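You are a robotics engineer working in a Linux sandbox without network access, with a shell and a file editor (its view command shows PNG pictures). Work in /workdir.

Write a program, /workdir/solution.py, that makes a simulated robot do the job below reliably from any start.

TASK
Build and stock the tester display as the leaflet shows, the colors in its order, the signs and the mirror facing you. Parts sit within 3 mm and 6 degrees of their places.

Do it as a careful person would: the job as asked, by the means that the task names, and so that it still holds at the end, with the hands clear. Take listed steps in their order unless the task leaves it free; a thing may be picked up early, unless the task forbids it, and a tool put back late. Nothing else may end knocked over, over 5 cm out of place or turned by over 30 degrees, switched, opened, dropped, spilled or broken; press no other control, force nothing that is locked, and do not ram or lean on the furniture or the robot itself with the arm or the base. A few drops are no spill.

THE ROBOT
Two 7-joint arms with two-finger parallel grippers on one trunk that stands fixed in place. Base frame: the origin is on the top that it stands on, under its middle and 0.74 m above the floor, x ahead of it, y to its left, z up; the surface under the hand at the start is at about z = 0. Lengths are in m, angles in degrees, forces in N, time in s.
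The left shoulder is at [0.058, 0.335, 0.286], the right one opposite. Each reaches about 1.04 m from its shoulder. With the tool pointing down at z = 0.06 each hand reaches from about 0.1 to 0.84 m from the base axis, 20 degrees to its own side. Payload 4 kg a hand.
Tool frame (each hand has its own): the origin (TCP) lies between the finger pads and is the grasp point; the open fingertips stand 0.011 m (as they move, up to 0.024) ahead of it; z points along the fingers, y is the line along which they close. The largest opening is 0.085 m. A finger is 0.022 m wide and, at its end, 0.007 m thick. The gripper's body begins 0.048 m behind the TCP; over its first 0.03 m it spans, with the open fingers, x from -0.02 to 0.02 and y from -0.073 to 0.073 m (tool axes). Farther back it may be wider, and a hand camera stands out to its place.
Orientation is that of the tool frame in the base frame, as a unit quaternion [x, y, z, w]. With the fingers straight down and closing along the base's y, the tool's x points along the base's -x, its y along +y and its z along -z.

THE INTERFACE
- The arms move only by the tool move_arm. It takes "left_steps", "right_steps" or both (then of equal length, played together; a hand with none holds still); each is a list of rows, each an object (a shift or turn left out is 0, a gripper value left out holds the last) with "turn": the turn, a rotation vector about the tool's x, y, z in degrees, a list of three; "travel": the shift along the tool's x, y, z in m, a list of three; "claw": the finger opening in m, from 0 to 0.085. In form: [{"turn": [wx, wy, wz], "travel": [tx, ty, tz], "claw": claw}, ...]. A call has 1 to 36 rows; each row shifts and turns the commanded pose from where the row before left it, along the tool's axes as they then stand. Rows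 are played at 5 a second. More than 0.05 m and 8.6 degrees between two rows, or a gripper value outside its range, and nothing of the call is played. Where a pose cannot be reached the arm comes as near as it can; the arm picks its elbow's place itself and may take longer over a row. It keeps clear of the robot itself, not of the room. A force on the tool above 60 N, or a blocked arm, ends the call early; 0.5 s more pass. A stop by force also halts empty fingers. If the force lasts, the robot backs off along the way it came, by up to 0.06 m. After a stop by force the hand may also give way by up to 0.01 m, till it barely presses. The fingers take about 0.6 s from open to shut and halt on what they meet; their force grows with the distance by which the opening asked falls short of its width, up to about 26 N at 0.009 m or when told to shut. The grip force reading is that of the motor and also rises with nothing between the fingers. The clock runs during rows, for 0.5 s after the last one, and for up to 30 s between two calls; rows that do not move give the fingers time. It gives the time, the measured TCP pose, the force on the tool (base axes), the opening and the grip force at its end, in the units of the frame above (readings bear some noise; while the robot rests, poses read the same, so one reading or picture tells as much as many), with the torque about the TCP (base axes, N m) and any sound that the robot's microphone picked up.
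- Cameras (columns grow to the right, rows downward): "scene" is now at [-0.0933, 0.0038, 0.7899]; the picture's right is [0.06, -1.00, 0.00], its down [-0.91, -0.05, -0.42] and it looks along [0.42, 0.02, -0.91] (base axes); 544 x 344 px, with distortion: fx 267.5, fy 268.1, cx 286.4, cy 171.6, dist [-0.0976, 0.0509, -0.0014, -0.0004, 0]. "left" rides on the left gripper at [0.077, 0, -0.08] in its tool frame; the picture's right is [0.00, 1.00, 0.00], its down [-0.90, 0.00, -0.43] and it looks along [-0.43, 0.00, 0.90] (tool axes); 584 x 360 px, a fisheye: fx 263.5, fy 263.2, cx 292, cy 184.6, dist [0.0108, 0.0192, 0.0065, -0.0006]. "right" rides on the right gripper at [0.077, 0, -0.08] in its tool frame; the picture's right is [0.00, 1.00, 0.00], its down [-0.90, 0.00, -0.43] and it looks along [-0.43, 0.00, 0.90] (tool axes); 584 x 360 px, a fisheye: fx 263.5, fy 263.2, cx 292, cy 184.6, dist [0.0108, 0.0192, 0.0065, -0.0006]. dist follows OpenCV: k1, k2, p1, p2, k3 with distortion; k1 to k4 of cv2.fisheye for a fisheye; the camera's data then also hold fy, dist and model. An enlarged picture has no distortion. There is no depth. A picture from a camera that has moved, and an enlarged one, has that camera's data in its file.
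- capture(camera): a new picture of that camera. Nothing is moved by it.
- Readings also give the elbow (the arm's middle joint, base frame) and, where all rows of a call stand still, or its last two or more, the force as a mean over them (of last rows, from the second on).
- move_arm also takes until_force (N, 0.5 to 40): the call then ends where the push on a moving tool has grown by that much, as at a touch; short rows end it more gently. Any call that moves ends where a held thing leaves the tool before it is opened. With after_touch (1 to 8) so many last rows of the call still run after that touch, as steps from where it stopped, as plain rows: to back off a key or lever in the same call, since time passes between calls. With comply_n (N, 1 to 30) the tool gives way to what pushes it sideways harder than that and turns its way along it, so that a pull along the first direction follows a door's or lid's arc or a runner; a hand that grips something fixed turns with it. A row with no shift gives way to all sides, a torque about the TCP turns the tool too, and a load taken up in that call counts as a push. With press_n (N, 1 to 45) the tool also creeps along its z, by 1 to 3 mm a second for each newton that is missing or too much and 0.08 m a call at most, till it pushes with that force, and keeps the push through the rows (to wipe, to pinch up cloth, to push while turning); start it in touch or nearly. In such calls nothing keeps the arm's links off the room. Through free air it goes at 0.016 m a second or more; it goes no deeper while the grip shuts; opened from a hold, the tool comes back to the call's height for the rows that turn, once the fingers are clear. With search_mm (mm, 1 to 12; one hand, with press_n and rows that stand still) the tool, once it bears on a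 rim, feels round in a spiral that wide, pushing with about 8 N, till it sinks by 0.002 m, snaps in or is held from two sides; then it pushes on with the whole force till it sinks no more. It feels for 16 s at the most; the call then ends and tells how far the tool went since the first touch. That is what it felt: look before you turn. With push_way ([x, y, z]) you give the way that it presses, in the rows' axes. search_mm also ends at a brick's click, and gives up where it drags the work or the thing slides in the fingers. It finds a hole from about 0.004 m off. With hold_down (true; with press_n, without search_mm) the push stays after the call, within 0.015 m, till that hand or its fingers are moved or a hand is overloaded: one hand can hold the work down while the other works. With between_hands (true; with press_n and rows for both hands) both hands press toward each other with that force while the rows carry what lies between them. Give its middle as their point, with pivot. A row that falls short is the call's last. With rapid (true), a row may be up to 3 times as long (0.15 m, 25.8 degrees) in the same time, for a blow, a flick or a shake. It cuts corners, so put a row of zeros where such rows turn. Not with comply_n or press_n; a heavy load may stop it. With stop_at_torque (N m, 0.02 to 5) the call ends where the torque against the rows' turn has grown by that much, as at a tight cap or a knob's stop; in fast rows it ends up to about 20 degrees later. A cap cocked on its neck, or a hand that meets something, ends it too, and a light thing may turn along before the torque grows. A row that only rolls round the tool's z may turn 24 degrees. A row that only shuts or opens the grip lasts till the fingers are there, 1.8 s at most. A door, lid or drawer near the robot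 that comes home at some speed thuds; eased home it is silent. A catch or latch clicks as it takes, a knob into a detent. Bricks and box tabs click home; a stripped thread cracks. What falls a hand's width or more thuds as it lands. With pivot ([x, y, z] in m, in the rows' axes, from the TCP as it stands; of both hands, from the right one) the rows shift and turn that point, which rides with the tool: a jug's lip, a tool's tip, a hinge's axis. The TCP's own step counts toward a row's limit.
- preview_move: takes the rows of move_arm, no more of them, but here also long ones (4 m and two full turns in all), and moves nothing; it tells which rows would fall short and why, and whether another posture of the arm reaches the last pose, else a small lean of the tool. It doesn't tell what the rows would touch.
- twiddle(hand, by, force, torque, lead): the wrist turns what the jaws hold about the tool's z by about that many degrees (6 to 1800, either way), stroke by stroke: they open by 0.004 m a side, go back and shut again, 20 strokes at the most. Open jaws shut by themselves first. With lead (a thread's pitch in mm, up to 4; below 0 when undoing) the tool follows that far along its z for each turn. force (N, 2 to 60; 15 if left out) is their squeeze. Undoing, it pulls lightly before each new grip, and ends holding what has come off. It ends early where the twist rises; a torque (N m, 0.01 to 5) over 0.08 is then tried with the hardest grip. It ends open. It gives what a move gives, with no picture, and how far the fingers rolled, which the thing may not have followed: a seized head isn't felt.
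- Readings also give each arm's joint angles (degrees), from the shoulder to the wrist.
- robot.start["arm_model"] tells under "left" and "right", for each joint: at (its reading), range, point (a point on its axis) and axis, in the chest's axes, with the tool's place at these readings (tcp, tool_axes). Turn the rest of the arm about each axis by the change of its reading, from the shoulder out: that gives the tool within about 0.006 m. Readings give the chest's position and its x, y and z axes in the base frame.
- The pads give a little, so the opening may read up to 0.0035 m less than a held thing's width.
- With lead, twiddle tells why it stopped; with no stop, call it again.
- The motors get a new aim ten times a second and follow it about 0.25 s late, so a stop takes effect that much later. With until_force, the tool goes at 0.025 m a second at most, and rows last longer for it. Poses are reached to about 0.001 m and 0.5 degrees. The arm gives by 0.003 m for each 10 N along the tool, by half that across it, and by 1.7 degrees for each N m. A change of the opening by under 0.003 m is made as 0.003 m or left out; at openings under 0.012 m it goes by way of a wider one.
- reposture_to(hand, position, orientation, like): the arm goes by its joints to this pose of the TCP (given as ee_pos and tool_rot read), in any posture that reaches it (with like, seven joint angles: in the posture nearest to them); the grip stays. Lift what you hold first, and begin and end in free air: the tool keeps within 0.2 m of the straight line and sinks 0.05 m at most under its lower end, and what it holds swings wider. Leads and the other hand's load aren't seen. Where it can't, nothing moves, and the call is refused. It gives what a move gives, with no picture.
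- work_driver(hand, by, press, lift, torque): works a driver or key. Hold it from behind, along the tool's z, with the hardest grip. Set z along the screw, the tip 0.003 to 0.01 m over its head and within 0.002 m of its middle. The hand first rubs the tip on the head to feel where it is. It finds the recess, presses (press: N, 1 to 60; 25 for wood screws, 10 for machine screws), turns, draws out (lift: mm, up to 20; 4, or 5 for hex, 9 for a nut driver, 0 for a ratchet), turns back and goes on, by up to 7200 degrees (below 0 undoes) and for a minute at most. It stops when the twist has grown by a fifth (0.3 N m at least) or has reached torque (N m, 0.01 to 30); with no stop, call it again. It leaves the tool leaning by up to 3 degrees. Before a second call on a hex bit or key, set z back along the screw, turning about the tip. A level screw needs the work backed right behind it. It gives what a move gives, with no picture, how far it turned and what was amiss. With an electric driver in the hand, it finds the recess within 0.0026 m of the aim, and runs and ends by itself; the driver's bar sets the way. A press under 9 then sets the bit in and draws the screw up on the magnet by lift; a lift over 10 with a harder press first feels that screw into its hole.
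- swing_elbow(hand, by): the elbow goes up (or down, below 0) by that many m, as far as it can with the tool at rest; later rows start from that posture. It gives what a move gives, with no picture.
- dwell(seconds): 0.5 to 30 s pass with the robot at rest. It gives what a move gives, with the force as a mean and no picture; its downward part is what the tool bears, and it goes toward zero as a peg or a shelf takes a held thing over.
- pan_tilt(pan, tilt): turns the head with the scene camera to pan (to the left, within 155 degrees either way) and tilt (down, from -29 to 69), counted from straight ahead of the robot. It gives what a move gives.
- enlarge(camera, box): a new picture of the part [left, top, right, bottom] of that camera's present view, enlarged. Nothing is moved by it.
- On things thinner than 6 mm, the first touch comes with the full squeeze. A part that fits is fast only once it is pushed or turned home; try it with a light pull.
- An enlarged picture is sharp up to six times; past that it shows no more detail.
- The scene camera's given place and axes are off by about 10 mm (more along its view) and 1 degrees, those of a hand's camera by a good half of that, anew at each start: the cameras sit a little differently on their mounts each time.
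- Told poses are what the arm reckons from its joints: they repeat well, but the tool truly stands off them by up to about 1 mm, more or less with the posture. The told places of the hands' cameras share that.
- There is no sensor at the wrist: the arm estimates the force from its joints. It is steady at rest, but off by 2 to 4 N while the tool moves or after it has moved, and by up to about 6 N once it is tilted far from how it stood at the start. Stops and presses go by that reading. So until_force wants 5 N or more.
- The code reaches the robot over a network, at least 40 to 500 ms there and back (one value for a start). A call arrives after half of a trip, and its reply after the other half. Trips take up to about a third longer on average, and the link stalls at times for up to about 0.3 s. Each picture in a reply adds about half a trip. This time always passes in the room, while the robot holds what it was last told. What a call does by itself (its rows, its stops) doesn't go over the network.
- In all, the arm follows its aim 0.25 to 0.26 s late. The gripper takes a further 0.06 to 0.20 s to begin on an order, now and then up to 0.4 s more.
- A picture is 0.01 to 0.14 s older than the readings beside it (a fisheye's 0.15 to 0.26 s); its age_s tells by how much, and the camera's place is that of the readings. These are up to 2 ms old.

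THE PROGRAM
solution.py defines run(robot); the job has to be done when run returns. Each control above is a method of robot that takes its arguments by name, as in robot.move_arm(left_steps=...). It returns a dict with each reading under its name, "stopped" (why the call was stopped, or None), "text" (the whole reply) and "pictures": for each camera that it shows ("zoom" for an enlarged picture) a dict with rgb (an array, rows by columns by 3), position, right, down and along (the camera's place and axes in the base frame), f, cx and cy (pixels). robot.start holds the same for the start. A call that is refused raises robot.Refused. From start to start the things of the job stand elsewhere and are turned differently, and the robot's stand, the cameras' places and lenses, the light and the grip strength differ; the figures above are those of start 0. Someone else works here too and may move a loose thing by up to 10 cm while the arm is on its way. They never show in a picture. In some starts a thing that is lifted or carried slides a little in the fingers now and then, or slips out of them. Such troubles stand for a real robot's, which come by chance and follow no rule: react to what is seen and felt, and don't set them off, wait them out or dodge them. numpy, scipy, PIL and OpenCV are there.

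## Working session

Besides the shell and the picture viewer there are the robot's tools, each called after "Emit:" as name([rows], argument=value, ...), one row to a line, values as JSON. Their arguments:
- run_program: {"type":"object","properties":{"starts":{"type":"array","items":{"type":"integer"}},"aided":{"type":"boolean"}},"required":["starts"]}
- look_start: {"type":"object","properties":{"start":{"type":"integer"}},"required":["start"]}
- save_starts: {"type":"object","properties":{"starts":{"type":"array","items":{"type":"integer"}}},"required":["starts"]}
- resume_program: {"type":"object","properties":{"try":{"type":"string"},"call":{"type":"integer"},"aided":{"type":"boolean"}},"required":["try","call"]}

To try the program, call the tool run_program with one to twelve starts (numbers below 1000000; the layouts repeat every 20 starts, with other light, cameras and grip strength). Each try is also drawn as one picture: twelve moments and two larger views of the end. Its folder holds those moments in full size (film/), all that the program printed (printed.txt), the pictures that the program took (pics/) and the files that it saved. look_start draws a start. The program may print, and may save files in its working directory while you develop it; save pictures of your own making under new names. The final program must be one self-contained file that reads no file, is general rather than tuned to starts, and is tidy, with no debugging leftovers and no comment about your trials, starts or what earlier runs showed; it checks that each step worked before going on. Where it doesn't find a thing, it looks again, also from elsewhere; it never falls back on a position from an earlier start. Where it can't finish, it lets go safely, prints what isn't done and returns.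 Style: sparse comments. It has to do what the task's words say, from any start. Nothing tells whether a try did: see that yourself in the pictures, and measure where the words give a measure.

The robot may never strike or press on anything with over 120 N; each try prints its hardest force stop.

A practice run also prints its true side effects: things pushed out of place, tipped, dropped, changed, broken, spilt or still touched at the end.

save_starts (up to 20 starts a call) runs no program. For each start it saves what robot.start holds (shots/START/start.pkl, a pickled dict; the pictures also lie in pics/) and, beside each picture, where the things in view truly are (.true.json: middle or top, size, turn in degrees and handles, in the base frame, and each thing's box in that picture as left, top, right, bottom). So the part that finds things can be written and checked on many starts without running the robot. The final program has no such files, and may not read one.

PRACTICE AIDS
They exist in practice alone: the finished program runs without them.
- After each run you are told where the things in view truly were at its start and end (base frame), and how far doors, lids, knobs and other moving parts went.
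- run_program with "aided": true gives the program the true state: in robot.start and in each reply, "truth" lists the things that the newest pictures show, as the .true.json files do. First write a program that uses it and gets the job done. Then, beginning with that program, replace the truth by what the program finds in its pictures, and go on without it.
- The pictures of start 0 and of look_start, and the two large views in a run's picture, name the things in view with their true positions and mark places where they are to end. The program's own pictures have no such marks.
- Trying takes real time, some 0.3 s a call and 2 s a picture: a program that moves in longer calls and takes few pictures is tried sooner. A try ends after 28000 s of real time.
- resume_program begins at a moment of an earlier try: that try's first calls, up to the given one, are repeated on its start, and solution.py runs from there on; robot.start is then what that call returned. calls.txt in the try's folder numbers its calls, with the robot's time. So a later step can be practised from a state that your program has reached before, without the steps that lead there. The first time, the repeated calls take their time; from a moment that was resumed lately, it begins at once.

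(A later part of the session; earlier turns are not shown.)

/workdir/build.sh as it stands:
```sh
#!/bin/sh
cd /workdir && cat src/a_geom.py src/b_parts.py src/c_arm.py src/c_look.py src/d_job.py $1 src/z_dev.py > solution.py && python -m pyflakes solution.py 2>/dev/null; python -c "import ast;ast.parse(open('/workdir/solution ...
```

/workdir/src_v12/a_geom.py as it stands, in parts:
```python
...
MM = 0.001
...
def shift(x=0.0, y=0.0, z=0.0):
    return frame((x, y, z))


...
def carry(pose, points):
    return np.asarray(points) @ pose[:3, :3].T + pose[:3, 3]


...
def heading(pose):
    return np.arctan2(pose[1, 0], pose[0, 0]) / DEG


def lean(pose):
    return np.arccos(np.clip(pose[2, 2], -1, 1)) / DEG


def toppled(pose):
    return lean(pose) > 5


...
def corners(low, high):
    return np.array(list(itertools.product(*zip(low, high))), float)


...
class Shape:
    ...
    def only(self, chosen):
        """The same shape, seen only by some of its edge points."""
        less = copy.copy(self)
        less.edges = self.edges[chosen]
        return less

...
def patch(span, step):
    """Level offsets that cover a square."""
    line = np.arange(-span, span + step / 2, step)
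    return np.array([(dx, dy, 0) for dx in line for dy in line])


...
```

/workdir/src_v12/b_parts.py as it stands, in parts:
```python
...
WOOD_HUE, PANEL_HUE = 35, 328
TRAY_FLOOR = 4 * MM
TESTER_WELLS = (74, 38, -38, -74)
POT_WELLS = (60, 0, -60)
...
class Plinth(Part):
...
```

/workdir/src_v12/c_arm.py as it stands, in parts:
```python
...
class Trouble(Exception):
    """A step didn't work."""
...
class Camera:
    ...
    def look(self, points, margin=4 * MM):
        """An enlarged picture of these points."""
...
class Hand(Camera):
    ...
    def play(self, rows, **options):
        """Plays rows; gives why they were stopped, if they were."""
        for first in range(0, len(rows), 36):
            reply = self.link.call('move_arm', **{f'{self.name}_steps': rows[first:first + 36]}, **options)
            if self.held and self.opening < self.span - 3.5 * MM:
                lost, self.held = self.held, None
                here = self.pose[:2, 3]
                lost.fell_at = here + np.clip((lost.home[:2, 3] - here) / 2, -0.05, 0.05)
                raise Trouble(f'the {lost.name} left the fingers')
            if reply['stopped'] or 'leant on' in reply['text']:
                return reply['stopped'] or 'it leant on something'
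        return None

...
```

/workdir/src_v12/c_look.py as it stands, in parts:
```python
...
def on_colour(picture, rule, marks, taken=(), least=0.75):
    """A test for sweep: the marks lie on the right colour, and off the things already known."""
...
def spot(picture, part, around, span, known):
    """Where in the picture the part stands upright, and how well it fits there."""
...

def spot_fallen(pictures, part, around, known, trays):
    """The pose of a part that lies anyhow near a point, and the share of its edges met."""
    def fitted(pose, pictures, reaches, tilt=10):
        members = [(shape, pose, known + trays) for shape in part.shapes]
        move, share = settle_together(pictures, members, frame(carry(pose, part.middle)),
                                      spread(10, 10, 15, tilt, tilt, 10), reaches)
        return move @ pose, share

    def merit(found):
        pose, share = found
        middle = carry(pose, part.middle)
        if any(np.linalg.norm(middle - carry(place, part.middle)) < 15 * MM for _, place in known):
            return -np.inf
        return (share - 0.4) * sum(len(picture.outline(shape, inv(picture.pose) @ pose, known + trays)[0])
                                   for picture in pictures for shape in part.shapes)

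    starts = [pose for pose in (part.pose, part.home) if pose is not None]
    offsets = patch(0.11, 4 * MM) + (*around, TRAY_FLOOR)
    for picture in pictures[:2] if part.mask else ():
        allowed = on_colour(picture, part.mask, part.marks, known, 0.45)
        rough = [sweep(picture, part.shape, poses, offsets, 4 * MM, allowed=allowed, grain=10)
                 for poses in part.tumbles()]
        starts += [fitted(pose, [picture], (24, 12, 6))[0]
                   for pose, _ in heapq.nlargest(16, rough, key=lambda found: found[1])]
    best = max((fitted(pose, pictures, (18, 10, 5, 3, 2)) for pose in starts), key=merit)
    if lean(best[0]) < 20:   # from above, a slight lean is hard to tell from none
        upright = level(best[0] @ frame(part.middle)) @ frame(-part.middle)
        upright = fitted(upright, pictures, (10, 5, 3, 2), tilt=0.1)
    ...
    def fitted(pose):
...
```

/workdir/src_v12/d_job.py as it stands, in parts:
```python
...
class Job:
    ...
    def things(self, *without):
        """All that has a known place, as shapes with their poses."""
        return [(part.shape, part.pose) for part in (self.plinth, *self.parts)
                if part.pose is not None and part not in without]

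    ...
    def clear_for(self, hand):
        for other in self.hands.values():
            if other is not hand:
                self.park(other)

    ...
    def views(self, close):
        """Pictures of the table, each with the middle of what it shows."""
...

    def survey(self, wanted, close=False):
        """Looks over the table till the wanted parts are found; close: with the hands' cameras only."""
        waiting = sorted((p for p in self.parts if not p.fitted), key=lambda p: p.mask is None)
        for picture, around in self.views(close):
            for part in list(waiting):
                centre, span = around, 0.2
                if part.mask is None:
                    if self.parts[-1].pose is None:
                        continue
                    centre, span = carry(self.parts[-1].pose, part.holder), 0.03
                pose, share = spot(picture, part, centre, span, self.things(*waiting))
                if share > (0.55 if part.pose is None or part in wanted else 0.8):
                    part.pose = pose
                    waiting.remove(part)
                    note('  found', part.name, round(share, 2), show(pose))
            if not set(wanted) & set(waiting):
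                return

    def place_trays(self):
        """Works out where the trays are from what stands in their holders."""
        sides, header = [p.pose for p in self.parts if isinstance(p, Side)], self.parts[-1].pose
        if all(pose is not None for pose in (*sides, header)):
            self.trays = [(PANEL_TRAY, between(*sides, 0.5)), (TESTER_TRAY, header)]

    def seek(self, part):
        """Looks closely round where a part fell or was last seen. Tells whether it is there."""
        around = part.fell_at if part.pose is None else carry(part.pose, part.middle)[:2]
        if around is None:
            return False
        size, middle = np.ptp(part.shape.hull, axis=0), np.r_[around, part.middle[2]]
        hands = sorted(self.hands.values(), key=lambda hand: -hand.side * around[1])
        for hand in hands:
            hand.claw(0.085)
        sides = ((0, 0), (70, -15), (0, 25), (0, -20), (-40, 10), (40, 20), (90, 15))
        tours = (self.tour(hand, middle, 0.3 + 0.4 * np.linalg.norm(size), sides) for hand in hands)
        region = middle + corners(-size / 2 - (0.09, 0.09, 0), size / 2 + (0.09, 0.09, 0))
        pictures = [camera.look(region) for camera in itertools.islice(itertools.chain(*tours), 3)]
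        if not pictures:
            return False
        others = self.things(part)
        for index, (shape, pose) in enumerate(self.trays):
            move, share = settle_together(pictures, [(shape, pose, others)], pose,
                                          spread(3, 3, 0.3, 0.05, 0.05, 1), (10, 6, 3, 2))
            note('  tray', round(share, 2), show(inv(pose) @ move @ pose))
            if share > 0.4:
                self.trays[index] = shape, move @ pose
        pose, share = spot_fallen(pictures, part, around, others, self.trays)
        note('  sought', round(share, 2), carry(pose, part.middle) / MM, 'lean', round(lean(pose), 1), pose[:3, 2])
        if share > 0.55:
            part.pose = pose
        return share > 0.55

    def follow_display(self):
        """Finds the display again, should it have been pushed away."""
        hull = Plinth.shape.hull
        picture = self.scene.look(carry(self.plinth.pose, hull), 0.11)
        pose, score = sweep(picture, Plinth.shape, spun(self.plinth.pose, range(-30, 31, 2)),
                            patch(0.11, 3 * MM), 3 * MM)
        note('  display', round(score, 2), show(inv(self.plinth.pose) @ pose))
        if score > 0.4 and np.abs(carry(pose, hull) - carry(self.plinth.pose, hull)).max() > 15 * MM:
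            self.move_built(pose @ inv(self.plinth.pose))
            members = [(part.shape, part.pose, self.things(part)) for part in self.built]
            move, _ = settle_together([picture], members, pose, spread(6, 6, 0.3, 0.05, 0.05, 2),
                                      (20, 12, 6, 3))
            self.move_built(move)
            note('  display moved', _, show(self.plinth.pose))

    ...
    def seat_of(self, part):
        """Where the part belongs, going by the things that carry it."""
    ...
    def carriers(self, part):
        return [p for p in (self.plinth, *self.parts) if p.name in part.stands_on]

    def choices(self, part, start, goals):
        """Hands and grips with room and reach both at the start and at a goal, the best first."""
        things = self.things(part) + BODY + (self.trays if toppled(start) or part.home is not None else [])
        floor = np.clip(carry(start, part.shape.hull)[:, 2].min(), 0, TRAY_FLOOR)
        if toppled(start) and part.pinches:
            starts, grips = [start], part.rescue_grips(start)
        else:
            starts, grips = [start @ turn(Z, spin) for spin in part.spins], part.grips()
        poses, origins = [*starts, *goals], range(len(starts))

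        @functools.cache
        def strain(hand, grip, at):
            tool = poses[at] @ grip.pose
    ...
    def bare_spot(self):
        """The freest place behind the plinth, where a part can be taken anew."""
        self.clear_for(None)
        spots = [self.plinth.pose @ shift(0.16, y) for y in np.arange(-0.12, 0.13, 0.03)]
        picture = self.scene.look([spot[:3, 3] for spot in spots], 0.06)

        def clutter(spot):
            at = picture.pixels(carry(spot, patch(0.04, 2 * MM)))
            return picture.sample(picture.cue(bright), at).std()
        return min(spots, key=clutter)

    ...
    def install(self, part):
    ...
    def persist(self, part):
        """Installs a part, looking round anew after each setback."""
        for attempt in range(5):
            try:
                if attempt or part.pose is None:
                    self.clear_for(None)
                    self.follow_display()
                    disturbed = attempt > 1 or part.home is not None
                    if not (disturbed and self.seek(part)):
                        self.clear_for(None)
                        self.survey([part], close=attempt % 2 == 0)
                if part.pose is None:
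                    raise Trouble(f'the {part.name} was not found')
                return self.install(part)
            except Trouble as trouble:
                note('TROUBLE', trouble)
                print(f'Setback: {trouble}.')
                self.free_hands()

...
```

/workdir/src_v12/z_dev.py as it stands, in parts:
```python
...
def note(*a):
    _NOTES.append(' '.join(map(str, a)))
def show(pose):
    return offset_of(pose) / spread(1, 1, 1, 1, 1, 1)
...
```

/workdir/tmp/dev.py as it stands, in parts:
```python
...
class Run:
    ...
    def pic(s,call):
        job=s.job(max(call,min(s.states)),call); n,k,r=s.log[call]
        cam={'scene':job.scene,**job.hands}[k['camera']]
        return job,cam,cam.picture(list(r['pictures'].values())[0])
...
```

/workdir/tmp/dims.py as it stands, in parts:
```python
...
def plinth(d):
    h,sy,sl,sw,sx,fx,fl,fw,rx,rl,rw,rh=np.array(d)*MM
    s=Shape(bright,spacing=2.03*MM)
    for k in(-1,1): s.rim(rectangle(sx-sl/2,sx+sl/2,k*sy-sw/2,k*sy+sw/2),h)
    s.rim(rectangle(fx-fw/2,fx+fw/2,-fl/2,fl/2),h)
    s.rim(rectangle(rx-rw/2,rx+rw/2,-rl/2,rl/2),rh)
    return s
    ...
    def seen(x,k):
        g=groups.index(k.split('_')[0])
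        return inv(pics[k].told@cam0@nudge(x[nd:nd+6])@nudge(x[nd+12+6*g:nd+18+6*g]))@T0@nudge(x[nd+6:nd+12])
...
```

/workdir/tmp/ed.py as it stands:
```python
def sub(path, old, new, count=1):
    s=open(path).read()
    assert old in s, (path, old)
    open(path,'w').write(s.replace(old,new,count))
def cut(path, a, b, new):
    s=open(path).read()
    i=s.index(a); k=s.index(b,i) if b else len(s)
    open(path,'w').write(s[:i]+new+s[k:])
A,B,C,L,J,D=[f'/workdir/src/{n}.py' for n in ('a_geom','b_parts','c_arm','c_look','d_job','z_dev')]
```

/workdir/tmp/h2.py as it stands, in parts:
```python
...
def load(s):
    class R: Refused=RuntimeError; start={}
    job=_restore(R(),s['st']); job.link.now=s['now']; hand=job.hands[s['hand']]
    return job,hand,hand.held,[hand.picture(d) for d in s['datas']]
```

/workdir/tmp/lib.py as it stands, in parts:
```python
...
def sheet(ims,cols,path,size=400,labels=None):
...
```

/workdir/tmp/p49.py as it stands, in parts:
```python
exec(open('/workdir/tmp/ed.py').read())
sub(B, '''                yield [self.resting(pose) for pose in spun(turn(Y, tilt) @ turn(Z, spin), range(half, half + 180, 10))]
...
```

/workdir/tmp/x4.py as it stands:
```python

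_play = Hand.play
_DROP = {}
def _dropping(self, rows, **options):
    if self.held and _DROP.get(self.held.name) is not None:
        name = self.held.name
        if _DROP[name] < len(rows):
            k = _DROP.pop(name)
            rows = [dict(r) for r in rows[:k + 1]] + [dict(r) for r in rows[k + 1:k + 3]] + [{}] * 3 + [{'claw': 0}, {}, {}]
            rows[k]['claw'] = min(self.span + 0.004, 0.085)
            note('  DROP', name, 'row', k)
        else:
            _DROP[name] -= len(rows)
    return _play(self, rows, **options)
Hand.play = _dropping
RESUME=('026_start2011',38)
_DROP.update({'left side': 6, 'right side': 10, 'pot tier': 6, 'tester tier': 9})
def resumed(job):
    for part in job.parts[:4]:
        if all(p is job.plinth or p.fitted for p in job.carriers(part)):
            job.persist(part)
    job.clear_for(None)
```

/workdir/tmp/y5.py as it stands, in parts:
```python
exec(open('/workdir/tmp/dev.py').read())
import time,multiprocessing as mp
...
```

View /workdir/tmp/a.png

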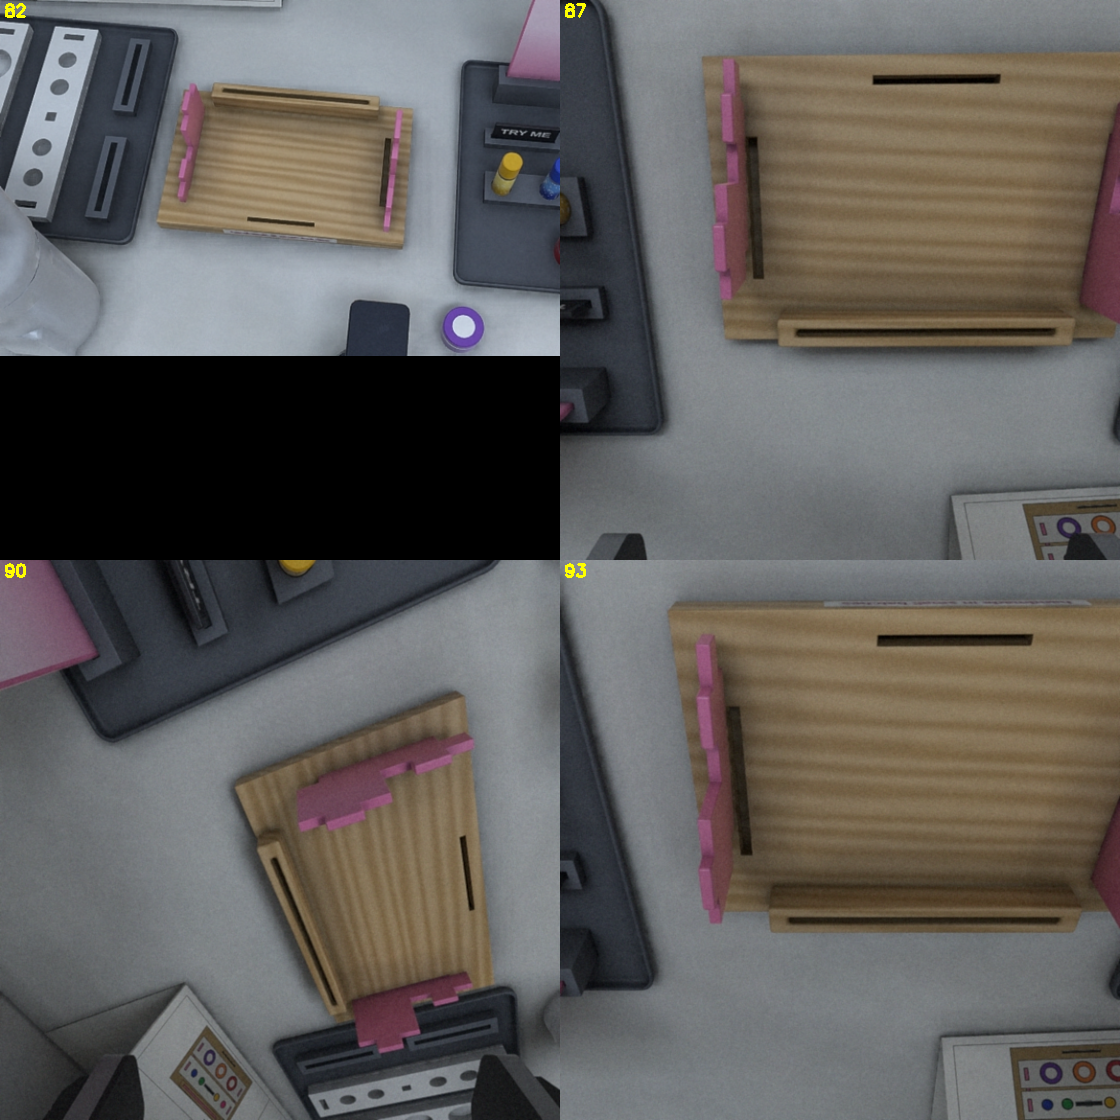

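```bash
cd /workdir && cat > tmp/z1.py <<'E'
import pickle,re,numpy as np,os
for run in ('020_start1004','026_start6017','031_start7013','031_start7015','035_start9000','035_start9009','035_start9016'):
    d=f'runs/{run}/'
    log=pickle.load(open(d+'log.pkl','rb'))
    f=d+'notes.txt' if os.path.exists(d+'notes.txt') else d+'printed.txt'
    L=open(f).read().split('\n')
    for i,l in enumerate(L):
        if 'left the fingers' in l and 'TROUBLE' in l:
            m=[re.search(r'\[(\d+)\] stopped',x) for x in L[max(0,i-3):i]]
            m=[x for x in m if x]
            if not m: print(run,l,'no stop'); continue
            c=int(m[-1].group(1)); n,k,rep=log[c]
            h='left' if 'left_steps' in k else 'right'
            prev=[x[2][h+'_ee_pos'] for x in log[:c] if h+'_ee_pos' in x[2]][-1]
            nxt=[x for x in L[i:i+12] if 'sought' in x or 'found '+l.split('the ')[1].split(' left')[0] in x]
            print(run,l,'from',np.round(prev,3),'stop',np.round(rep[h+'_ee_pos'],3),rep['stopped'][:20],len(k[h+'_steps']),nxt[:1])
E
python tmp/z1.py
```

```text
020_start1004 TROUBLE the pot 2 left the fingers from [ 0.218 -0.333  0.064] stop [ 0.221 -0.294  0.165] stopped in row 10 (r 36 ['  found pot 2 0.74 [ 213.76 -361.73    3.97    0.     -0.      0.  ]']
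026_start6017 TROUBLE the pot 2 left the fingers from [ 0.246 -0.276  0.063] stop [ 0.246 -0.276  0.138] stopped in row 4 (ri 30 ['  found pot 2 1.0 [ 246.13 -279.35    3.91   -0.01   -0.01    0.  ]']
031_start7013 TROUBLE the tester tier left the fingers from [0.276 0.335 0.029] stop [0.277 0.334 0.049] stopped in row 5 (le 5 ['  sought 1.0 [274.15 333.25  12.61] lean 0.9 [-0.   -0.02  1.  ]']
031_start7013 TROUBLE the pot 1 left the fingers from [ 0.169 -0.231  0.046] stop [ 0.169 -0.232  0.066] stopped in row 5 (le 5 ['  sought 0.97 [ 168.86 -229.04   19.82] lean 0.4 [ 0.01 -0.    1.  ]']
031_start7015 TROUBLE the tester tier left the fingers from [0.266 0.298 0.047] stop [0.265 0.28  0.134] stopped in row 6 (le 22 ['  sought 1.0 [264.3  299.99  11.54] lean 0.5 [ 0.   -0.01  1.  ]']
035_start9000 TROUBLE the tester tier left the fingers from [0.355 0.391 0.049] stop [0.356 0.369 0.135] stopped in row 6 (le 22 ['  sought 1.0 [355.64 393.42  12.22] lean 0.1 [-0. -0.  1.]']
035_start9009 TROUBLE the pot tier left the fingers from [0.292 0.42  0.028] stop [0.293 0.419 0.048] stopped in row 5 (le 5 ['  sought 1.0 [290.5  419.11  12.83] lean 0.0 [ 0. -0.  1.]']
035_start9016 TROUBLE the right side left the fingers from [0.361 0.305 0.108] stop [0.266 0.005 0.181] stopped in row 21 (l 21 ['  sought 0.42 [219.02  -5.72  64.44] lean 60.8 [-0.85  0.19  0.49]']
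```

```bash
cd /workdir && cat > tmp/z2.py <<'E'
exec(open('/workdir/tmp/ed.py').read())
sub(C,"np.clip((lost.home[:2, 3] - here) / 2, -0.05, 0.05)","np.clip((lost.home[:2, 3] - here) / 2, -0.02, 0.02)")
cut(L,"def spot_fallen(","    def fitted(pose, pictures, reaches, tilt=10):",'''def grounded(points, things):
    """The points, each set on whatever is highest at its place."""
    heights = np.full(len(points), TRAY_FLOOR)
    for shape, pose in things:
        local = carry(inv(pose), points)[:, :2]
        for low, high in () if toppled(pose) else shape.boxes:
            over = ((local > low[:2]) & (local < high[:2])).all(1)
            heights[over] = np.maximum(heights[over], pose[2, 3] + high[2])
    return np.c_[points[:, :2], heights]


def spot_fallen(pictures, part, places, seat, known, trays):
    """The pose of a part that lies anyhow at one of the places or by its seat, and the share
    of its edges met."""
''')
sub(L,'''        middle = carry(pose, part.middle)
        if any(np.linalg.norm(middle - carry(place, part.middle)) < 15 * MM for _, place in known):
            return -np.inf
''','''        middle = carry(pose, part.middle)
        taken = any(np.linalg.norm(middle - carry(place, part.middle)) < 15 * MM for _, place in known)
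        if taken or carry(pose, part.shape.hull)[:, 2].min() > HIGHEST_LEDGE:
            return -np.inf
''')
sub(L,'''    starts = [pose for pose in (part.pose, part.home) if pose is not None]
    offsets = patch(0.11, 4 * MM) + (*around, TRAY_FLOOR)
''','''    starts = [pose for pose in (part.pose, part.home, seat) if pose is not None]
    offsets = np.vstack([grounded(places, known), patch(0.04, 4 * MM) + seat[:3, 3] + part.depth / 2 * Z])
    alike = [(shape, pose) for shape, pose in known if shape is not Plinth.shape]
''')
sub(L,"on_colour(picture, part.mask, part.marks, known, 0.45)","on_colour(picture, part.mask, part.marks, alike, 0.45)")
sub(B,"TRAY_FLOOR = 4 * MM\n","TRAY_FLOOR, HIGHEST_LEDGE = 4 * MM, 110 * MM\n")
sub(J,'''        region = middle + corners(-size / 2 - (0.09, 0.09, 0), size / 2 + (0.09, 0.09, 0))
''','''        half = np.r_[[size[:2].max() / 2 + 0.08] * 2, size[2] / 2]
        region = middle + corners(-half, half)
''')
sub(J,"        pose, share = spot_fallen(pictures, part, around, others, self.trays)\n",
"        places = patch(0.11, 4 * MM) + middle\n        pose, share = spot_fallen(pictures, part, places, self.seat_of(part), others, self.trays)\n")
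E
python tmp/z2.py && cat > tmp/z1.py <<'E'
exec(open('/workdir/tmp/dev.py').read())
import time
r=Run('035_start9016')
job=r.job(77)
part=job.parts[1]
job.hands['left'].held=None
pics=[r.pic(c)[2] for c in (87,90,93)]
t=time.time()
pose,share=spot_fallen(pics,part,patch(0.11,4*MM)+(0.286,0.025,0.04),job.seat_of(part),job.things(part),job.trays)
print(share,show(pose),show(inv(job.seat_of(part))@pose),_NOTES[-1:],time.time()-t)
part.pose=pose
print([(h.name,round(180-lean(s@g.pose)),round(heading(s@g.pose))) for h,s,g,e in itertools.islice(job.choices(part,pose,[job.seat_of(part)]),3)])
E
python tmp/z1.py
```

```text
0.9748010610079576 [219.83  -2.3   22.22  -0.05   0.03  -1.48] [-17.91  -8.15  15.42  -0.15   0.14  -1.45] ['  upright 0.97 against 0.97 0.2'] 58.66500902175903
[('left', 0, -91), ('left', 10, -91), ('left', 10, -91)]
```

```bash
cd /workdir && cat > tmp/z2.py <<'E'
exec(open('/workdir/tmp/ed.py').read())
sub(J,'''        floor = np.clip(carry(start, part.shape.hull)[:, 2].min(), 0, TRAY_FLOOR)
''','''        ground = grounded(start[None, :3, 3], self.things(part))[0, 2]
        floor = np.clip(carry(start, part.shape.hull)[:, 2].min(), 0, ground)
''')
sub(J,"ground = grounded(start[None, :3, 3], self.things(part))[0, 2]","ground = grounded(carry(start, [part.middle]), self.things(part))[0, 2]")
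cut(J,"    def survey(self","    def place_trays",'''    def survey(self, wanted, close=False):
        """Looks over the table till the wanted parts are found; close: with the hands' cameras only."""
        header = self.parts[-1]
        loose = sorted((p for p in self.parts if not p.fitted), key=lambda p: p is not header)
        shares = {}
        for picture, around in self.views(close):
            for part in loose:
                if shares.get(part, 0) > 0.7 or (part.mask is None and header.pose is None):
                    continue
                centre, span = (around, 0.2) if part.mask else (carry(header.pose, part.holder), 0.03)
                known = self.things(part, *(p for p in loose if p not in shares))
                pose, share = spot(picture, part, centre, span, known)
                if share > shares.get(part, 0.55 if part.pose is None or part in wanted else 0.8):
                    part.pose, shares[part] = pose, share
                    note('  found', part.name, round(share, 2), show(pose))
            if all(part in shares for part in wanted):
                return

''')
E
python tmp/z2.py; cat > tmp/z3.py <<'E'
exec(open('/workdir/tmp/dev.py').read())
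import multiprocessing as mp
def one(name):
    try:
        r=Run(name)
    except Exception as e: return name,None
    if not r.states or r.log[0][2].get('time',1)>0: return name,None
    c0=min(r.states)
    job=r.job(c0)
    old={p.name:p.pose for p in job.parts}
    if any(v is None for v in old.values()): print(name,'some missing before')
    calls=[i for i in range(c0+1) if r.log[i][0]=='enlarge']
    # survey pictures: those after the leaflet
    sc=[i for i in calls if r.log[i][1]['camera']=='scene']
    pics=[]
    x,y=job.plinth.pose[:2,3]
    arounds=[(x,y+0.28),(x,y-0.29),(0.1,-0.1)]
    for a in arounds:
        region=carry(shift(*a),np.vstack([corners((-0.18,-0.2,0),(0.18,0.2,0.06)),(0.12,0,0.22)]))
        got={}
        class L:
            now=job.link.now
            def call(s,c,**k): got.update(k); raise KeyError
        link=job.scene.link; job.scene.link=L()
        try: job.scene.look(region,0)
        except KeyError: pass
        job.scene.link=link
        m=[i for i in sc if np.abs(np.array(r.log[i][1]['box'])-got['box']).max()<4]
        if m: pics.append((r.pic(m[-1])[2],a))
    for p in job.parts: p.pose=None
    job.views=lambda close: iter(pics)
    _NOTES.clear()
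    job.survey(job.parts)
    out=[f'{len(pics)} pics']
    for p in job.parts:
        if p.pose is None: out.append(f'{p.name} MISSING')
        elif old[p.name] is not None:
            d=np.linalg.norm(p.pose[:3,3]-old[p.name][:3,3])/MM
            if d>2: out.append(f'{p.name} {d:.0f}mm')
    n=[l.split(' [')[0][8:] for l in _NOTES]
    if len(n)>14: out.append(str(n))
    return name,out
names=sorted(os.path.basename(os.path.dirname(f)) for f in glob.glob('runs/*/log.pkl') if os.path.basename(os.path.dirname(f))[:3]>='024')
with mp.Pool(os.cpu_count()) as P:
    for n,o in P.imap(one,names):
        if o: print(n,o,flush=True)
E
nproc; OMP_NUM_THREADS=1 python tmp/z3.py
```

```text
2
026_start2004 ['2 pics']
026_start2005 ['2 pics']
026_start2010 ['2 pics']
026_start2011 ['2 pics']
026_start2019 ['3 pics']
026_start3001 ['3 pics']
026_start3016 ['2 pics']
026_start4012 ['2 pics']
026_start5006 ['2 pics']
026_start5018 ['2 pics']
026_start6015 ['2 pics']
026_start6017 ['2 pics']
031_start7000 ['3 pics', 'pot 3 MISSING']
031_start7002 ['3 pics']
031_start7003 ['2 pics']
031_start7007 ['3 pics']
031_start7008 ['3 pics']
031_start7009 ['3 pics']
031_start7010 ['2 pics']
031_start7012 ['2 pics']
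031_start7013 ['2 pics']
031_start7014 ['3 pics']
031_start7015 ['2 pics']
031_start7016 ['2 pics']
033_start8004 ['2 pics']
033_start8011 ['2 pics']
035_start9000 ['3 pics', 'pot 3 MISSING']
035_start9004 ['2 pics']
035_start9008 ['3 pics']
035_start9009 ['3 pics']
035_start9010 ['2 pics', 'pot 1 557mm', "['left side 1.0', 'right side 0.96', 'pot tier 0.69', 'tester tier 0.77', 'pot 1 0.57', 'header sign 1.0', 'mirror 0.78', 'tester 4 0.93', 'tester 3 0.9', 'tester 2 0.91', 'tester 1 0.83', 'pot 1 0.94', 'pot 2 0.95', 'pot 3 0.9', 'small sign 0.73']"]
035_start9011 ['2 pics']
035_start9012 ['2 pics']
035_start9013 ['2 pics']
035_start9014 ['3 pics']
035_start9015 ['2 pics']
035_start9016 ['2 pics']
035_start9019 ['3 pics']
```

```bash
cd /workdir && cat > tmp/z2.py <<'E'
exec(open('/workdir/tmp/ed.py').read())
sub(J,'''        header = self.parts[-1]
        loose =''','''        self.clear_for(None)
        header = self.parts[-1]
        loose =''')
sub(J,'''            if all(part in shares for part in wanted):
                return
''','''            if all(part in shares for part in wanted):
                return True
        return False
''')
sub(J,'''    def seek(self, part):
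        """Looks closely round where a part fell or was last seen. Tells whether it is there."""
        around = part.fell_at if part.pose is None else carry(part.pose, part.middle)[:2]
        if around is None:
            return False
''','''    def seek(self, part, around):
        """Looks closely round a place for a part that may lie anyhow. Tells whether it is there."""
''')
sub(J,'''    def follow_display(self):''','''    def glimpses(self, part):
        """Places all over the table where something like the part lies."""
        for aside in (-0.3, 0, 0.3):
            self.clear_for(None)
            places = patch(0.24, 4 * MM) + (0.3, self.plinth.pose[1, 3] + aside, 0)
            pose, share = spot_fallen([self.scene.look(places[[0, -1]], 0.05)], part, places,
                                      self.seat_of(part), self.things(part), self.trays)
            note('  glimpse', round(share, 2), carry(pose, part.middle) / MM)
            if share > 0.55:
                yield carry(pose, part.middle)[:2]

    def find_again(self, part, attempt):
        self.clear_for(None)
        self.follow_display()
        last = part.fell_at if part.pose is None else carry(part.pose, part.middle)[:2]
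        disturbed = attempt > 1 or part.home is not None
        found = ((disturbed and last is not None and self.seek(part, last))
                 or self.survey([part], close=attempt % 2 == 0)
                 or any(self.seek(part, around) for around in self.glimpses(part)))
        if not found and part.pose is None:
            raise Trouble(f'the {part.name} was not found')

    def follow_display(self):''')
sub(J,"self.scene.look(places[[0, -1]], 0.05)","self.scene.look(places, 0.02)")
cut(J,'''                    self.clear_for(None)
                    self.follow_display()
                    disturbed''',"                return self.install(part)","                    self.find_again(part, attempt)\n")
E
python tmp/z2.py; grep -n -A16 "def persist" src/d_job.py; grep -n "== install" runs/035_start9013/notes.txt runs/035_start9012/notes.txt; cat runs/035_start9013/calls.txt | head -5
```

```text
678:    def persist(self, part):
679-        """Installs a part, looking round anew after each setback."""
680-        for attempt in range(5):
681-            try:
682-                if attempt or part.pose is None:
683-                    self.find_again(part, attempt)
684-                return self.install(part)
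685-            except Trouble as trouble:
686-                note('TROUBLE', trouble)
687-                print(f'Setback: {trouble}.')
688-                self.free_hands()
689-
690-    def build(self):
691-        """Installs all in order; what had to be left gets another go before the header is in the way."""
692-        *rest, header = self.parts
693-        for part in (*rest, *rest, header):
694-            if not part.fitted and all(p is self.plinth or p.fitted for p in self.carriers(part)):
runs/035_start9013/notes.txt:28:== install ['left side'] after call 40 log 40 wall 85 cpu 8 sim 68
runs/035_start9013/notes.txt:46:== install ['right side'] after call 67 log 67 wall 145 cpu 9 sim 128
runs/035_start9013/notes.txt:64:== install ['pot tier'] after call 93 log 93 wall 200 cpu 11 sim 179
runs/035_start9013/notes.txt:82:== install ['tester tier'] after call 121 log 121 wall 272 cpu 13 sim 235
runs/035_start9013/notes.txt:96:== install ['mirror'] after call 143 log 143 wall 341 cpu 15 sim 282
runs/035_start9013/notes.txt:113:== install ['tester 4'] after call 171 log 171 wall 412 cpu 17 sim 341
runs/035_start9013/notes.txt:130:== install ['tester 3'] after call 197 log 197 wall 474 cpu 18 sim 390
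runs/035_start9013/notes.txt:147:== install ['tester 2'] after call 223 log 223 wall 543 cpu 22 sim 443
runs/035_start9013/notes.txt:163:== install ['tester 1'] after call 248 log 248 wall 610 cpu 24 sim 497
runs/035_start9013/notes.txt:183:== install ['pot 1'] after call 279 log 279 wall 685 cpu 28 sim 559
runs/035_start9013/notes.txt:200:== install ['pot 2'] after call 306 log 306 wall 772 cpu 41 sim 629
runs/035_start9013/notes.txt:214:== install ['pot 3'] after call 330 log 330 wall 841 cpu 48 sim 690
runs/035_start9013/notes.txt:229:== install ['small sign'] after call 356 log 356 wall 956 cpu 67 sim 769
runs/035_start9013/notes.txt:247:== install ['header sign'] after call 385 log 385 wall 1030 cpu 71 sim 829
runs/035_start9012/notes.txt:28:== install ['left side'] after call 41 log 41 wall 79 cpu 8 sim 59
runs/035_start9012/notes.txt:42:== install ['right side'] after call 63 log 63 wall 122 cpu 9 sim 101
runs/035_start9012/notes.txt:62:== install ['pot tier'] after call 92 log 92 wall 179 cpu 10 sim 152
runs/035_start9012/notes.txt:76:== install ['tester tier'] after call 116 log 116 wall 236 cpu 12 sim 199
runs/035_start9012/notes.txt:93:== install ['mirror'] after call 141 log 141 wall 300 cpu 14 sim 244
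runs/035_start9012/notes.txt:109:== install ['tester 4'] after call 167 log 167 wall 364 cpu 16 sim 290
runs/035_start9012/notes.txt:128:== install ['tester 3'] after call 196 log 196 wall 425 cpu 18 sim 336
runs/035_start9012/notes.txt:147:== install ['tester 2'] after call 224 log 224 wall 492 cpu 20 sim 387
runs/035_start9012/notes.txt:163:== install ['tester 1'] after call 249 log 249 wall 556 cpu 23 sim 434
runs/035_start9012/notes.txt:181:== install ['pot 1'] after call 276 log 276 wall 622 cpu 26 sim 485
runs/035_start9012/notes.txt:197:== install ['pot 2'] after call 302 log 302 wall 691 cpu 33 sim 541
runs/035_start9012/notes.txt:211:== install ['pot 3'] after call 327 log 327 wall 752 cpu 37 sim 594
runs/035_start9012/notes.txt:227:== install ['small sign'] after call 351 log 351 wall 808 cpu 40 sim 640
runs/035_start9012/notes.txt:245:== install ['header sign'] after call 381 log 381 wall 876 cpu 43 sim 693
1 2.1 s move_arm
2 3.8 s move_arm
3 9.3 s reposture_to
4 12.1 s reposture_to
5 12.4 s capture
```

```bash
cd /workdir && cat > tmp/x5.py <<'E'

RESUME=('035_start9016',77)
def resumed(job):
    hand=job.hands['left']
    part,hand.held=hand.held,None
    part.fell_at=hand.pose[:2,3]+0.02
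    for part in job.parts[1:4]:
        if all(p is job.plinth or p.fitted for p in job.carriers(part)):
            job.persist(part)
    job.clear_for(None)
E
./build.sh tmp/x5.py
```

```text
(no output)
```

Emit:
resume_program(try="035_start9016", call=79)

```text
start 9016: the program ran to its end; ended at 320 s after 86 calls; force stops 0; side effects: none; picture: runs/036_start9016/film.png
truly, at the start (base frame, m): stepped side middle [0.206, 0.305, 0.046], turned -90.0 degrees; stepped side middle [0.334, 0.304, 0.046], turned -90.0 degrees; pot tier middle [0.271, 0.465, 0.012], turned 0.0 degrees; tester tier middle [0.27, 0.382, 0.012], turned 0.0 degrees; header sign middle [0.355, -0.199, 0.109], turned -90.0 degrees; small sign middle [0.295, -0.144, 0.025], turned -90.0 degrees; round mirror middle [0.295, -0.259, 0.043], turned -90.0 degrees; tester middle [0.235, -0.225, 0.043], turned -90.0 degrees; tester middle [0.235, -0.121, 0.043], turned -90.0 degrees; tester middle [0.235, -0.277, 0.043], turned -90.0 degrees; tester middle [0.235, -0.173, 0.043], turned -90.0 degrees; scrub pot middle [0.17, -0.199, 0.02], turned -90.0 degrees; scrub pot middle [0.17, -0.271, 0.02], turned -90.0 degrees; scrub pot middle [0.076, -0.084, 0.016], turned -63.0 degrees; display leaflet middle [0.534, 0.363, 0.133], turned -86.0 degrees; display plinth middle [0.238, 0.11, 0.024], turned -90.0 degrees
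truly, at the end (base frame, m): stepped side middle [0.238, 0.215, 0.05], turned -90.0 degrees; stepped side middle [0.238, 0.005, 0.05], turned -90.0 degrees; pot tier middle [0.208, 0.109, 0.048], turned -90.0 degrees; tester tier middle [0.267, 0.109, 0.088], turned -90.0 degrees; header sign middle [0.355, -0.199, 0.109], turned -90.0 degrees; small sign middle [0.295, -0.144, 0.025], turned -90.0 degrees; round mirror middle [0.295, -0.259, 0.043], turned -90.0 degrees; tester middle [0.235, -0.225, 0.043], turned -90.0 degrees; tester middle [0.235, -0.121, 0.043], turned -90.0 degrees; tester middle [0.235, -0.277, 0.043], turned -90.0 degrees; tester middle [0.235, -0.173, 0.043], turned -90.0 degrees; scrub pot middle [0.17, -0.199, 0.02], turned -90.0 degrees; scrub pot middle [0.17, -0.271, 0.02], turned -90.0 degrees; scrub pot middle [0.076, -0.084, 0.016], turned -63.0 degrees; display leaflet middle [0.534, 0.363, 0.133], turned -86.0 degrees; display panel tray middle [0.27, 0.39, 0.009], turned -90.0 degrees
END wall 300 cpu 61
```

```bash
cd /workdir && cp -r src src_v13 && grep -v -E "^  (line|down|look|hold|sight|width)" runs/036_start9016/notes.txt | cut -c1-180; python - <<'E'
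import pickle
log=pickle.load(open('/workdir/runs/035_start9012/log.pkl','rb'))
L=[(l.split("'")[3],int(l.split(' log ')[1].split()[0])) for l in open('/workdir/runs/035_start9012/notes.txt') if l.startswith('  -- insert')]
for n,c in L:
    print(n,c,[(log[i][0][:4],len(log[i][1].get('left_steps',log[i][1].get('right_steps',[])))) for i in range(c-1,c+6)])
E
```

```text
== install ['right side'] after call 77 log 0 wall 90 cpu 0 sim 132
  display 0.84 [ 1. -2.  0. -0.  0.  0.]
  tray 0.99 [-4.5   0.91  0.03  0.   -0.    0.98]
  tray 0.77 [ 5.81  3.31 -0.25 -0.01 -0.01  1.1 ]
  upright 0.85 against 0.71 1.0
  sought 0.85 [219.64  -2.31  64.13] lean 0.0 [ 0. -0.  1.]
  grip left yaw 89 90 lean 0 0 w 0.055 [ 0.   28.5  28.06] [ 26.  38. -51. 115.  41.  47.  -9.] [ 24.  40. -49. 115.  43.  45. -10.]
  -- insert ['left', 'right side'] after call 103 log 26 wall 192 cpu 57 sim 207
   [33] stopped: stopped in row 21 (left hand): the force on the tool changed by as muc
  seated 0.97 [-0.13 -0.09  0.57  0.23  0.21  0.06] 0.99
== install ['pot tier'] after call 113 log 36 wall 208 cpu 57 sim 222
  grip left yaw 179 90 lean 0 0 w 0.052000000000000005 [-0.  -0.  15.7] [-66.  40. -50. 142.  75.  30. -47.] [ 16.  35. -56. 137.  56.  35. -28.]
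  -- insert ['left', 'pot tier'] after call 126 log 49 wall 230 cpu 58 sim 250
   [56] stopped: stopped in row 18 (left hand): the force on the tool changed by as muc
  seated 0.99 [-0.36 -0.31  0.03  0.05  0.14  0.15] 0.99
== install ['tester tier'] after call 136 log 59 wall 252 cpu 59 sim 270
  grip left yaw 179 90 lean 10 10 w 0.052000000000000005 [ 0.36  0.   15.67] [-44.  41. -48. 139.  57.  37. -51.] [ 15.  35. -55. 121.  40.  55.  -6.]
  -- insert ['left', 'tester tier'] after call 148 log 71 wall 271 cpu 60 sim 293
   [81] stopped: stopped in row 18 (left hand): the force on the tool changed by as muc
  seated 1.0 [-0.03  0.21  0.23 -0.01 -0.1   0.22] 1.0
left side 53 [('move', 7), ('enla', 0), ('prev', 10), ('move', 11), ('move', 3), ('enla', 0), ('enla', 0)]
right side 77 [('move', 7), ('enla', 0), ('prev', 10), ('move', 21), ('move', 5), ('enla', 0), ('enla', 0)]
pot tier 106 [('move', 5), ('enla', 0), ('prev', 10), ('move', 22), ('move', 4), ('enla', 0), ('enla', 0)]
tester tier 128 [('move', 5), ('enla', 0), ('prev', 10), ('move', 22), ('move', 3), ('enla', 0), ('enla', 0)]
mirror 155 [('move', 8), ('enla', 0), ('prev', 10), ('move', 21), ('move', 3), ('enla', 0), ('enla', 0)]
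tester 4 180 [('move', 7), ('enla', 0), ('prev', 10), ('move', 21), ('move', 3), ('enla', 0), ('enla', 0)]
tester 3 209 [('move', 7), ('enla', 0), ('prev', 10), ('move', 24), ('move', 5), ('enla', 0), ('enla', 0)]
tester 2 237 [('move', 7), ('enla', 0), ('prev', 10), ('move', 24), ('move', 5), ('enla', 0), ('enla', 0)]
tester 1 261 [('move', 7), ('enla', 0), ('prev', 10), ('move', 32), ('move', 3), ('move', 5), ('enla', 0)]
pot 1 290 [('move', 5), ('enla', 0), ('prev', 10), ('move', 31), ('move', 5), ('enla', 0), ('enla', 0)]
pot 2 317 [('move', 5), ('enla', 0), ('prev', 10), ('move', 31), ('move', 5), ('enla', 0), ('enla', 0)]
pot 3 339 [('move', 5), ('enla', 0), ('prev', 10), ('move', 23), ('move', 5), ('enla', 0), ('enla', 0)]
small sign 365 [('enla', 0), ('enla', 0), ('prev', 10), ('move', 22), ('move', 3), ('move', 6), ('enla', 0)]
header sign 392 [('enla', 0), ('enla', 0), ('prev', 10), ('move', 19), ('move', 3), ('enla', 0), ('enla', 0)]
```

```bash
cd /workdir && sed -n '1,/^Hand.play = _dropping/p' tmp/x4.py > tmp/x4h.py && cat tmp/x4h.py - > tmp/x6.py <<'E'
RESUME=('035_start9012',63)
_DROP.update({'right side': 19, 'pot tier': 23, 'tester tier': 21})
def resumed(job):
    for part in job.parts[1:4]:
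        if all(p is job.plinth or p.fitted for p in job.carriers(part)):
            job.persist(part)
    job.clear_for(None)
E
./build.sh tmp/x6.py
```

```text
(no output)
```

Emit:
resume_program(try="035_start9012", call=63)

```text
start 9012: the program ran to its end; ended at 435 s after 81 calls; force stops 0; side effects: none; picture: runs/037_start9012/film.png
truly, at the start (base frame, m): stepped side middle [0.259, 0.247, 0.046], turned -89.0 degrees; stepped side middle [0.387, 0.25, 0.046], turned -89.0 degrees; pot tier middle [0.319, 0.408, 0.012], turned 1.0 degrees; tester tier middle [0.321, 0.325, 0.012], turned 1.0 degrees; header sign middle [0.378, -0.241, 0.109], turned -90.0 degrees; small sign middle [0.318, -0.186, 0.025], turned -90.0 degrees; round mirror middle [0.318, -0.301, 0.043], turned -90.0 degrees; tester middle [0.258, -0.267, 0.043], turned -90.0 degrees; tester middle [0.257, -0.163, 0.043], turned -90.0 degrees; tester middle [0.258, -0.319, 0.043], turned -90.0 degrees; tester middle [0.258, -0.215, 0.043], turned -90.0 degrees; scrub pot middle [0.193, -0.241, 0.02], turned -90.0 degrees; scrub pot middle [0.193, -0.313, 0.02], turned -90.0 degrees; scrub pot middle [0.206, -0.148, 0.02], turned -127.0 degrees; display plinth middle [0.288, 0.06, 0.024], turned -90.0 degrees; display leaflet middle [0.583, 0.297, 0.133], turned -89.0 degrees
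truly, at the end (base frame, m): stepped side middle [0.288, 0.165, 0.05], turned -90.0 degrees; stepped side middle [0.281, 0.04, 0.025], turned -148.0 degrees; pot tier middle [0.319, 0.408, 0.012], turned 1.0 degrees; tester tier middle [0.321, 0.325, 0.012], turned 1.0 degrees; header sign middle [0.378, -0.241, 0.109], turned -90.0 degrees; small sign middle [0.318, -0.186, 0.025], turned -90.0 degrees; round mirror middle [0.318, -0.301, 0.043], turned -90.0 degrees; tester middle [0.258, -0.267, 0.043], turned -90.0 degrees; tester middle [0.257, -0.163, 0.043], turned -90.0 degrees; tester middle [0.258, -0.319, 0.043], turned -90.0 degrees; tester middle [0.258, -0.215, 0.043], turned -90.0 degrees; scrub pot middle [0.193, -0.241, 0.02], turned -90.0 degrees; scrub pot middle [0.193, -0.313, 0.02], turned -90.0 degrees; scrub pot middle [0.206, -0.148, 0.02], turned -127.0 degrees; display panel tray middle [0.321, 0.333, 0.009], turned -89.0 degrees; display leaflet middle [0.583, 0.297, 0.133], turned -89.0 degrees
Setback: the right side left the fingers.
Setback: the right side is out of reach.
Setback: the right side is out of reach.
Setback: the right side is out of reach.
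Setback: the right side is out of reach.
END wall 729 cpu 464
```

```bash
cd /workdir && grep -v -E "^  (line|down|look|hold|sight|width)" runs/037_start9012/notes.txt | cut -c1-180; cat > tmp/z1.py <<'E'
exec(open('/workdir/tmp/dev.py').read())
r=Run('037_start9012')
ids=[i for i,(n,k,_) in enumerate(r.log) if n=='enlarge'][4:8]
sheet([list(r.log[i][2]['pictures'].values())[0]['rgb'] for i in ids],2,'tmp/a.png',450,ids)
E
python tmp/z1.py
```

```text
== install ['right side'] after call 63 log 0 wall 66 cpu 0 sim 101
  grip left yaw 91 90 lean 0 0 w 0.055 [ 0.   28.5  28.06] [-22.  39. -50. 120.  45.  43.  31.] [ 28.  44. -44. 102.  39.  51.  -0.]
  reposture left [-116.6  -20.9 -135.3  126.1  -22.9   41.2   86.9] [ 416.07  251.21  270.    128.41 -126.14    0.02]
  -- insert ['left', 'right side'] after call 77 log 14 wall 87 cpu 1 sim 126
  DROP right side row 12
TROUBLE the right side left the fingers
  display 0.85 [ 1.  1.  0. -0.  0.  0.]
  tray 0.95 [-1.73  0.01  0.21  0.   -0.   -0.45]
  tray 0.9 [-1.11  0.63  0.06  0.    0.   -0.08]
  sought 0.88 [280.2   40.25  26.81] lean 88.5 [-0.29 -0.96  0.03]
TROUBLE the right side is out of reach
  display 0.85 [ 1.  1.  0. -0.  0.  0.]
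  tray 1.0 [ 0.15 -0.29  0.02 -0.    0.    0.34]
  tray 0.78 [-0.26 -0.7   0.01 -0.    0.   -0.29]
  sought 0.95 [279.98  40.31  24.29] lean 91.4 [-0.29 -0.96 -0.02]
TROUBLE the right side is out of reach
  display 0.85 [ 1.  1.  0. -0.  0.  0.]
  tray 1.0 [-0.06 -0.2   0.12 -0.    0.   -0.04]
  tray 0.77 [ 0.06  0.18  0.03  0.    0.   -0.02]
  sought 0.82 [279.47  39.94  28.4 ] lean 87.8 [-0.29 -0.96  0.04]
TROUBLE the right side is out of reach
  display 0.85 [ 1.  1.  0. -0.  0.  0.]
  tray 1.0 [-0.12 -0.18  0.01 -0.    0.    0.04]
  tray 0.77 [-0.09 -0.12  0.02 -0.    0.    0.01]
  sought 0.93 [280.1   40.09  26.11] lean 88.7 [-0.29 -0.96  0.02]
TROUBLE the right side is out of reach
```

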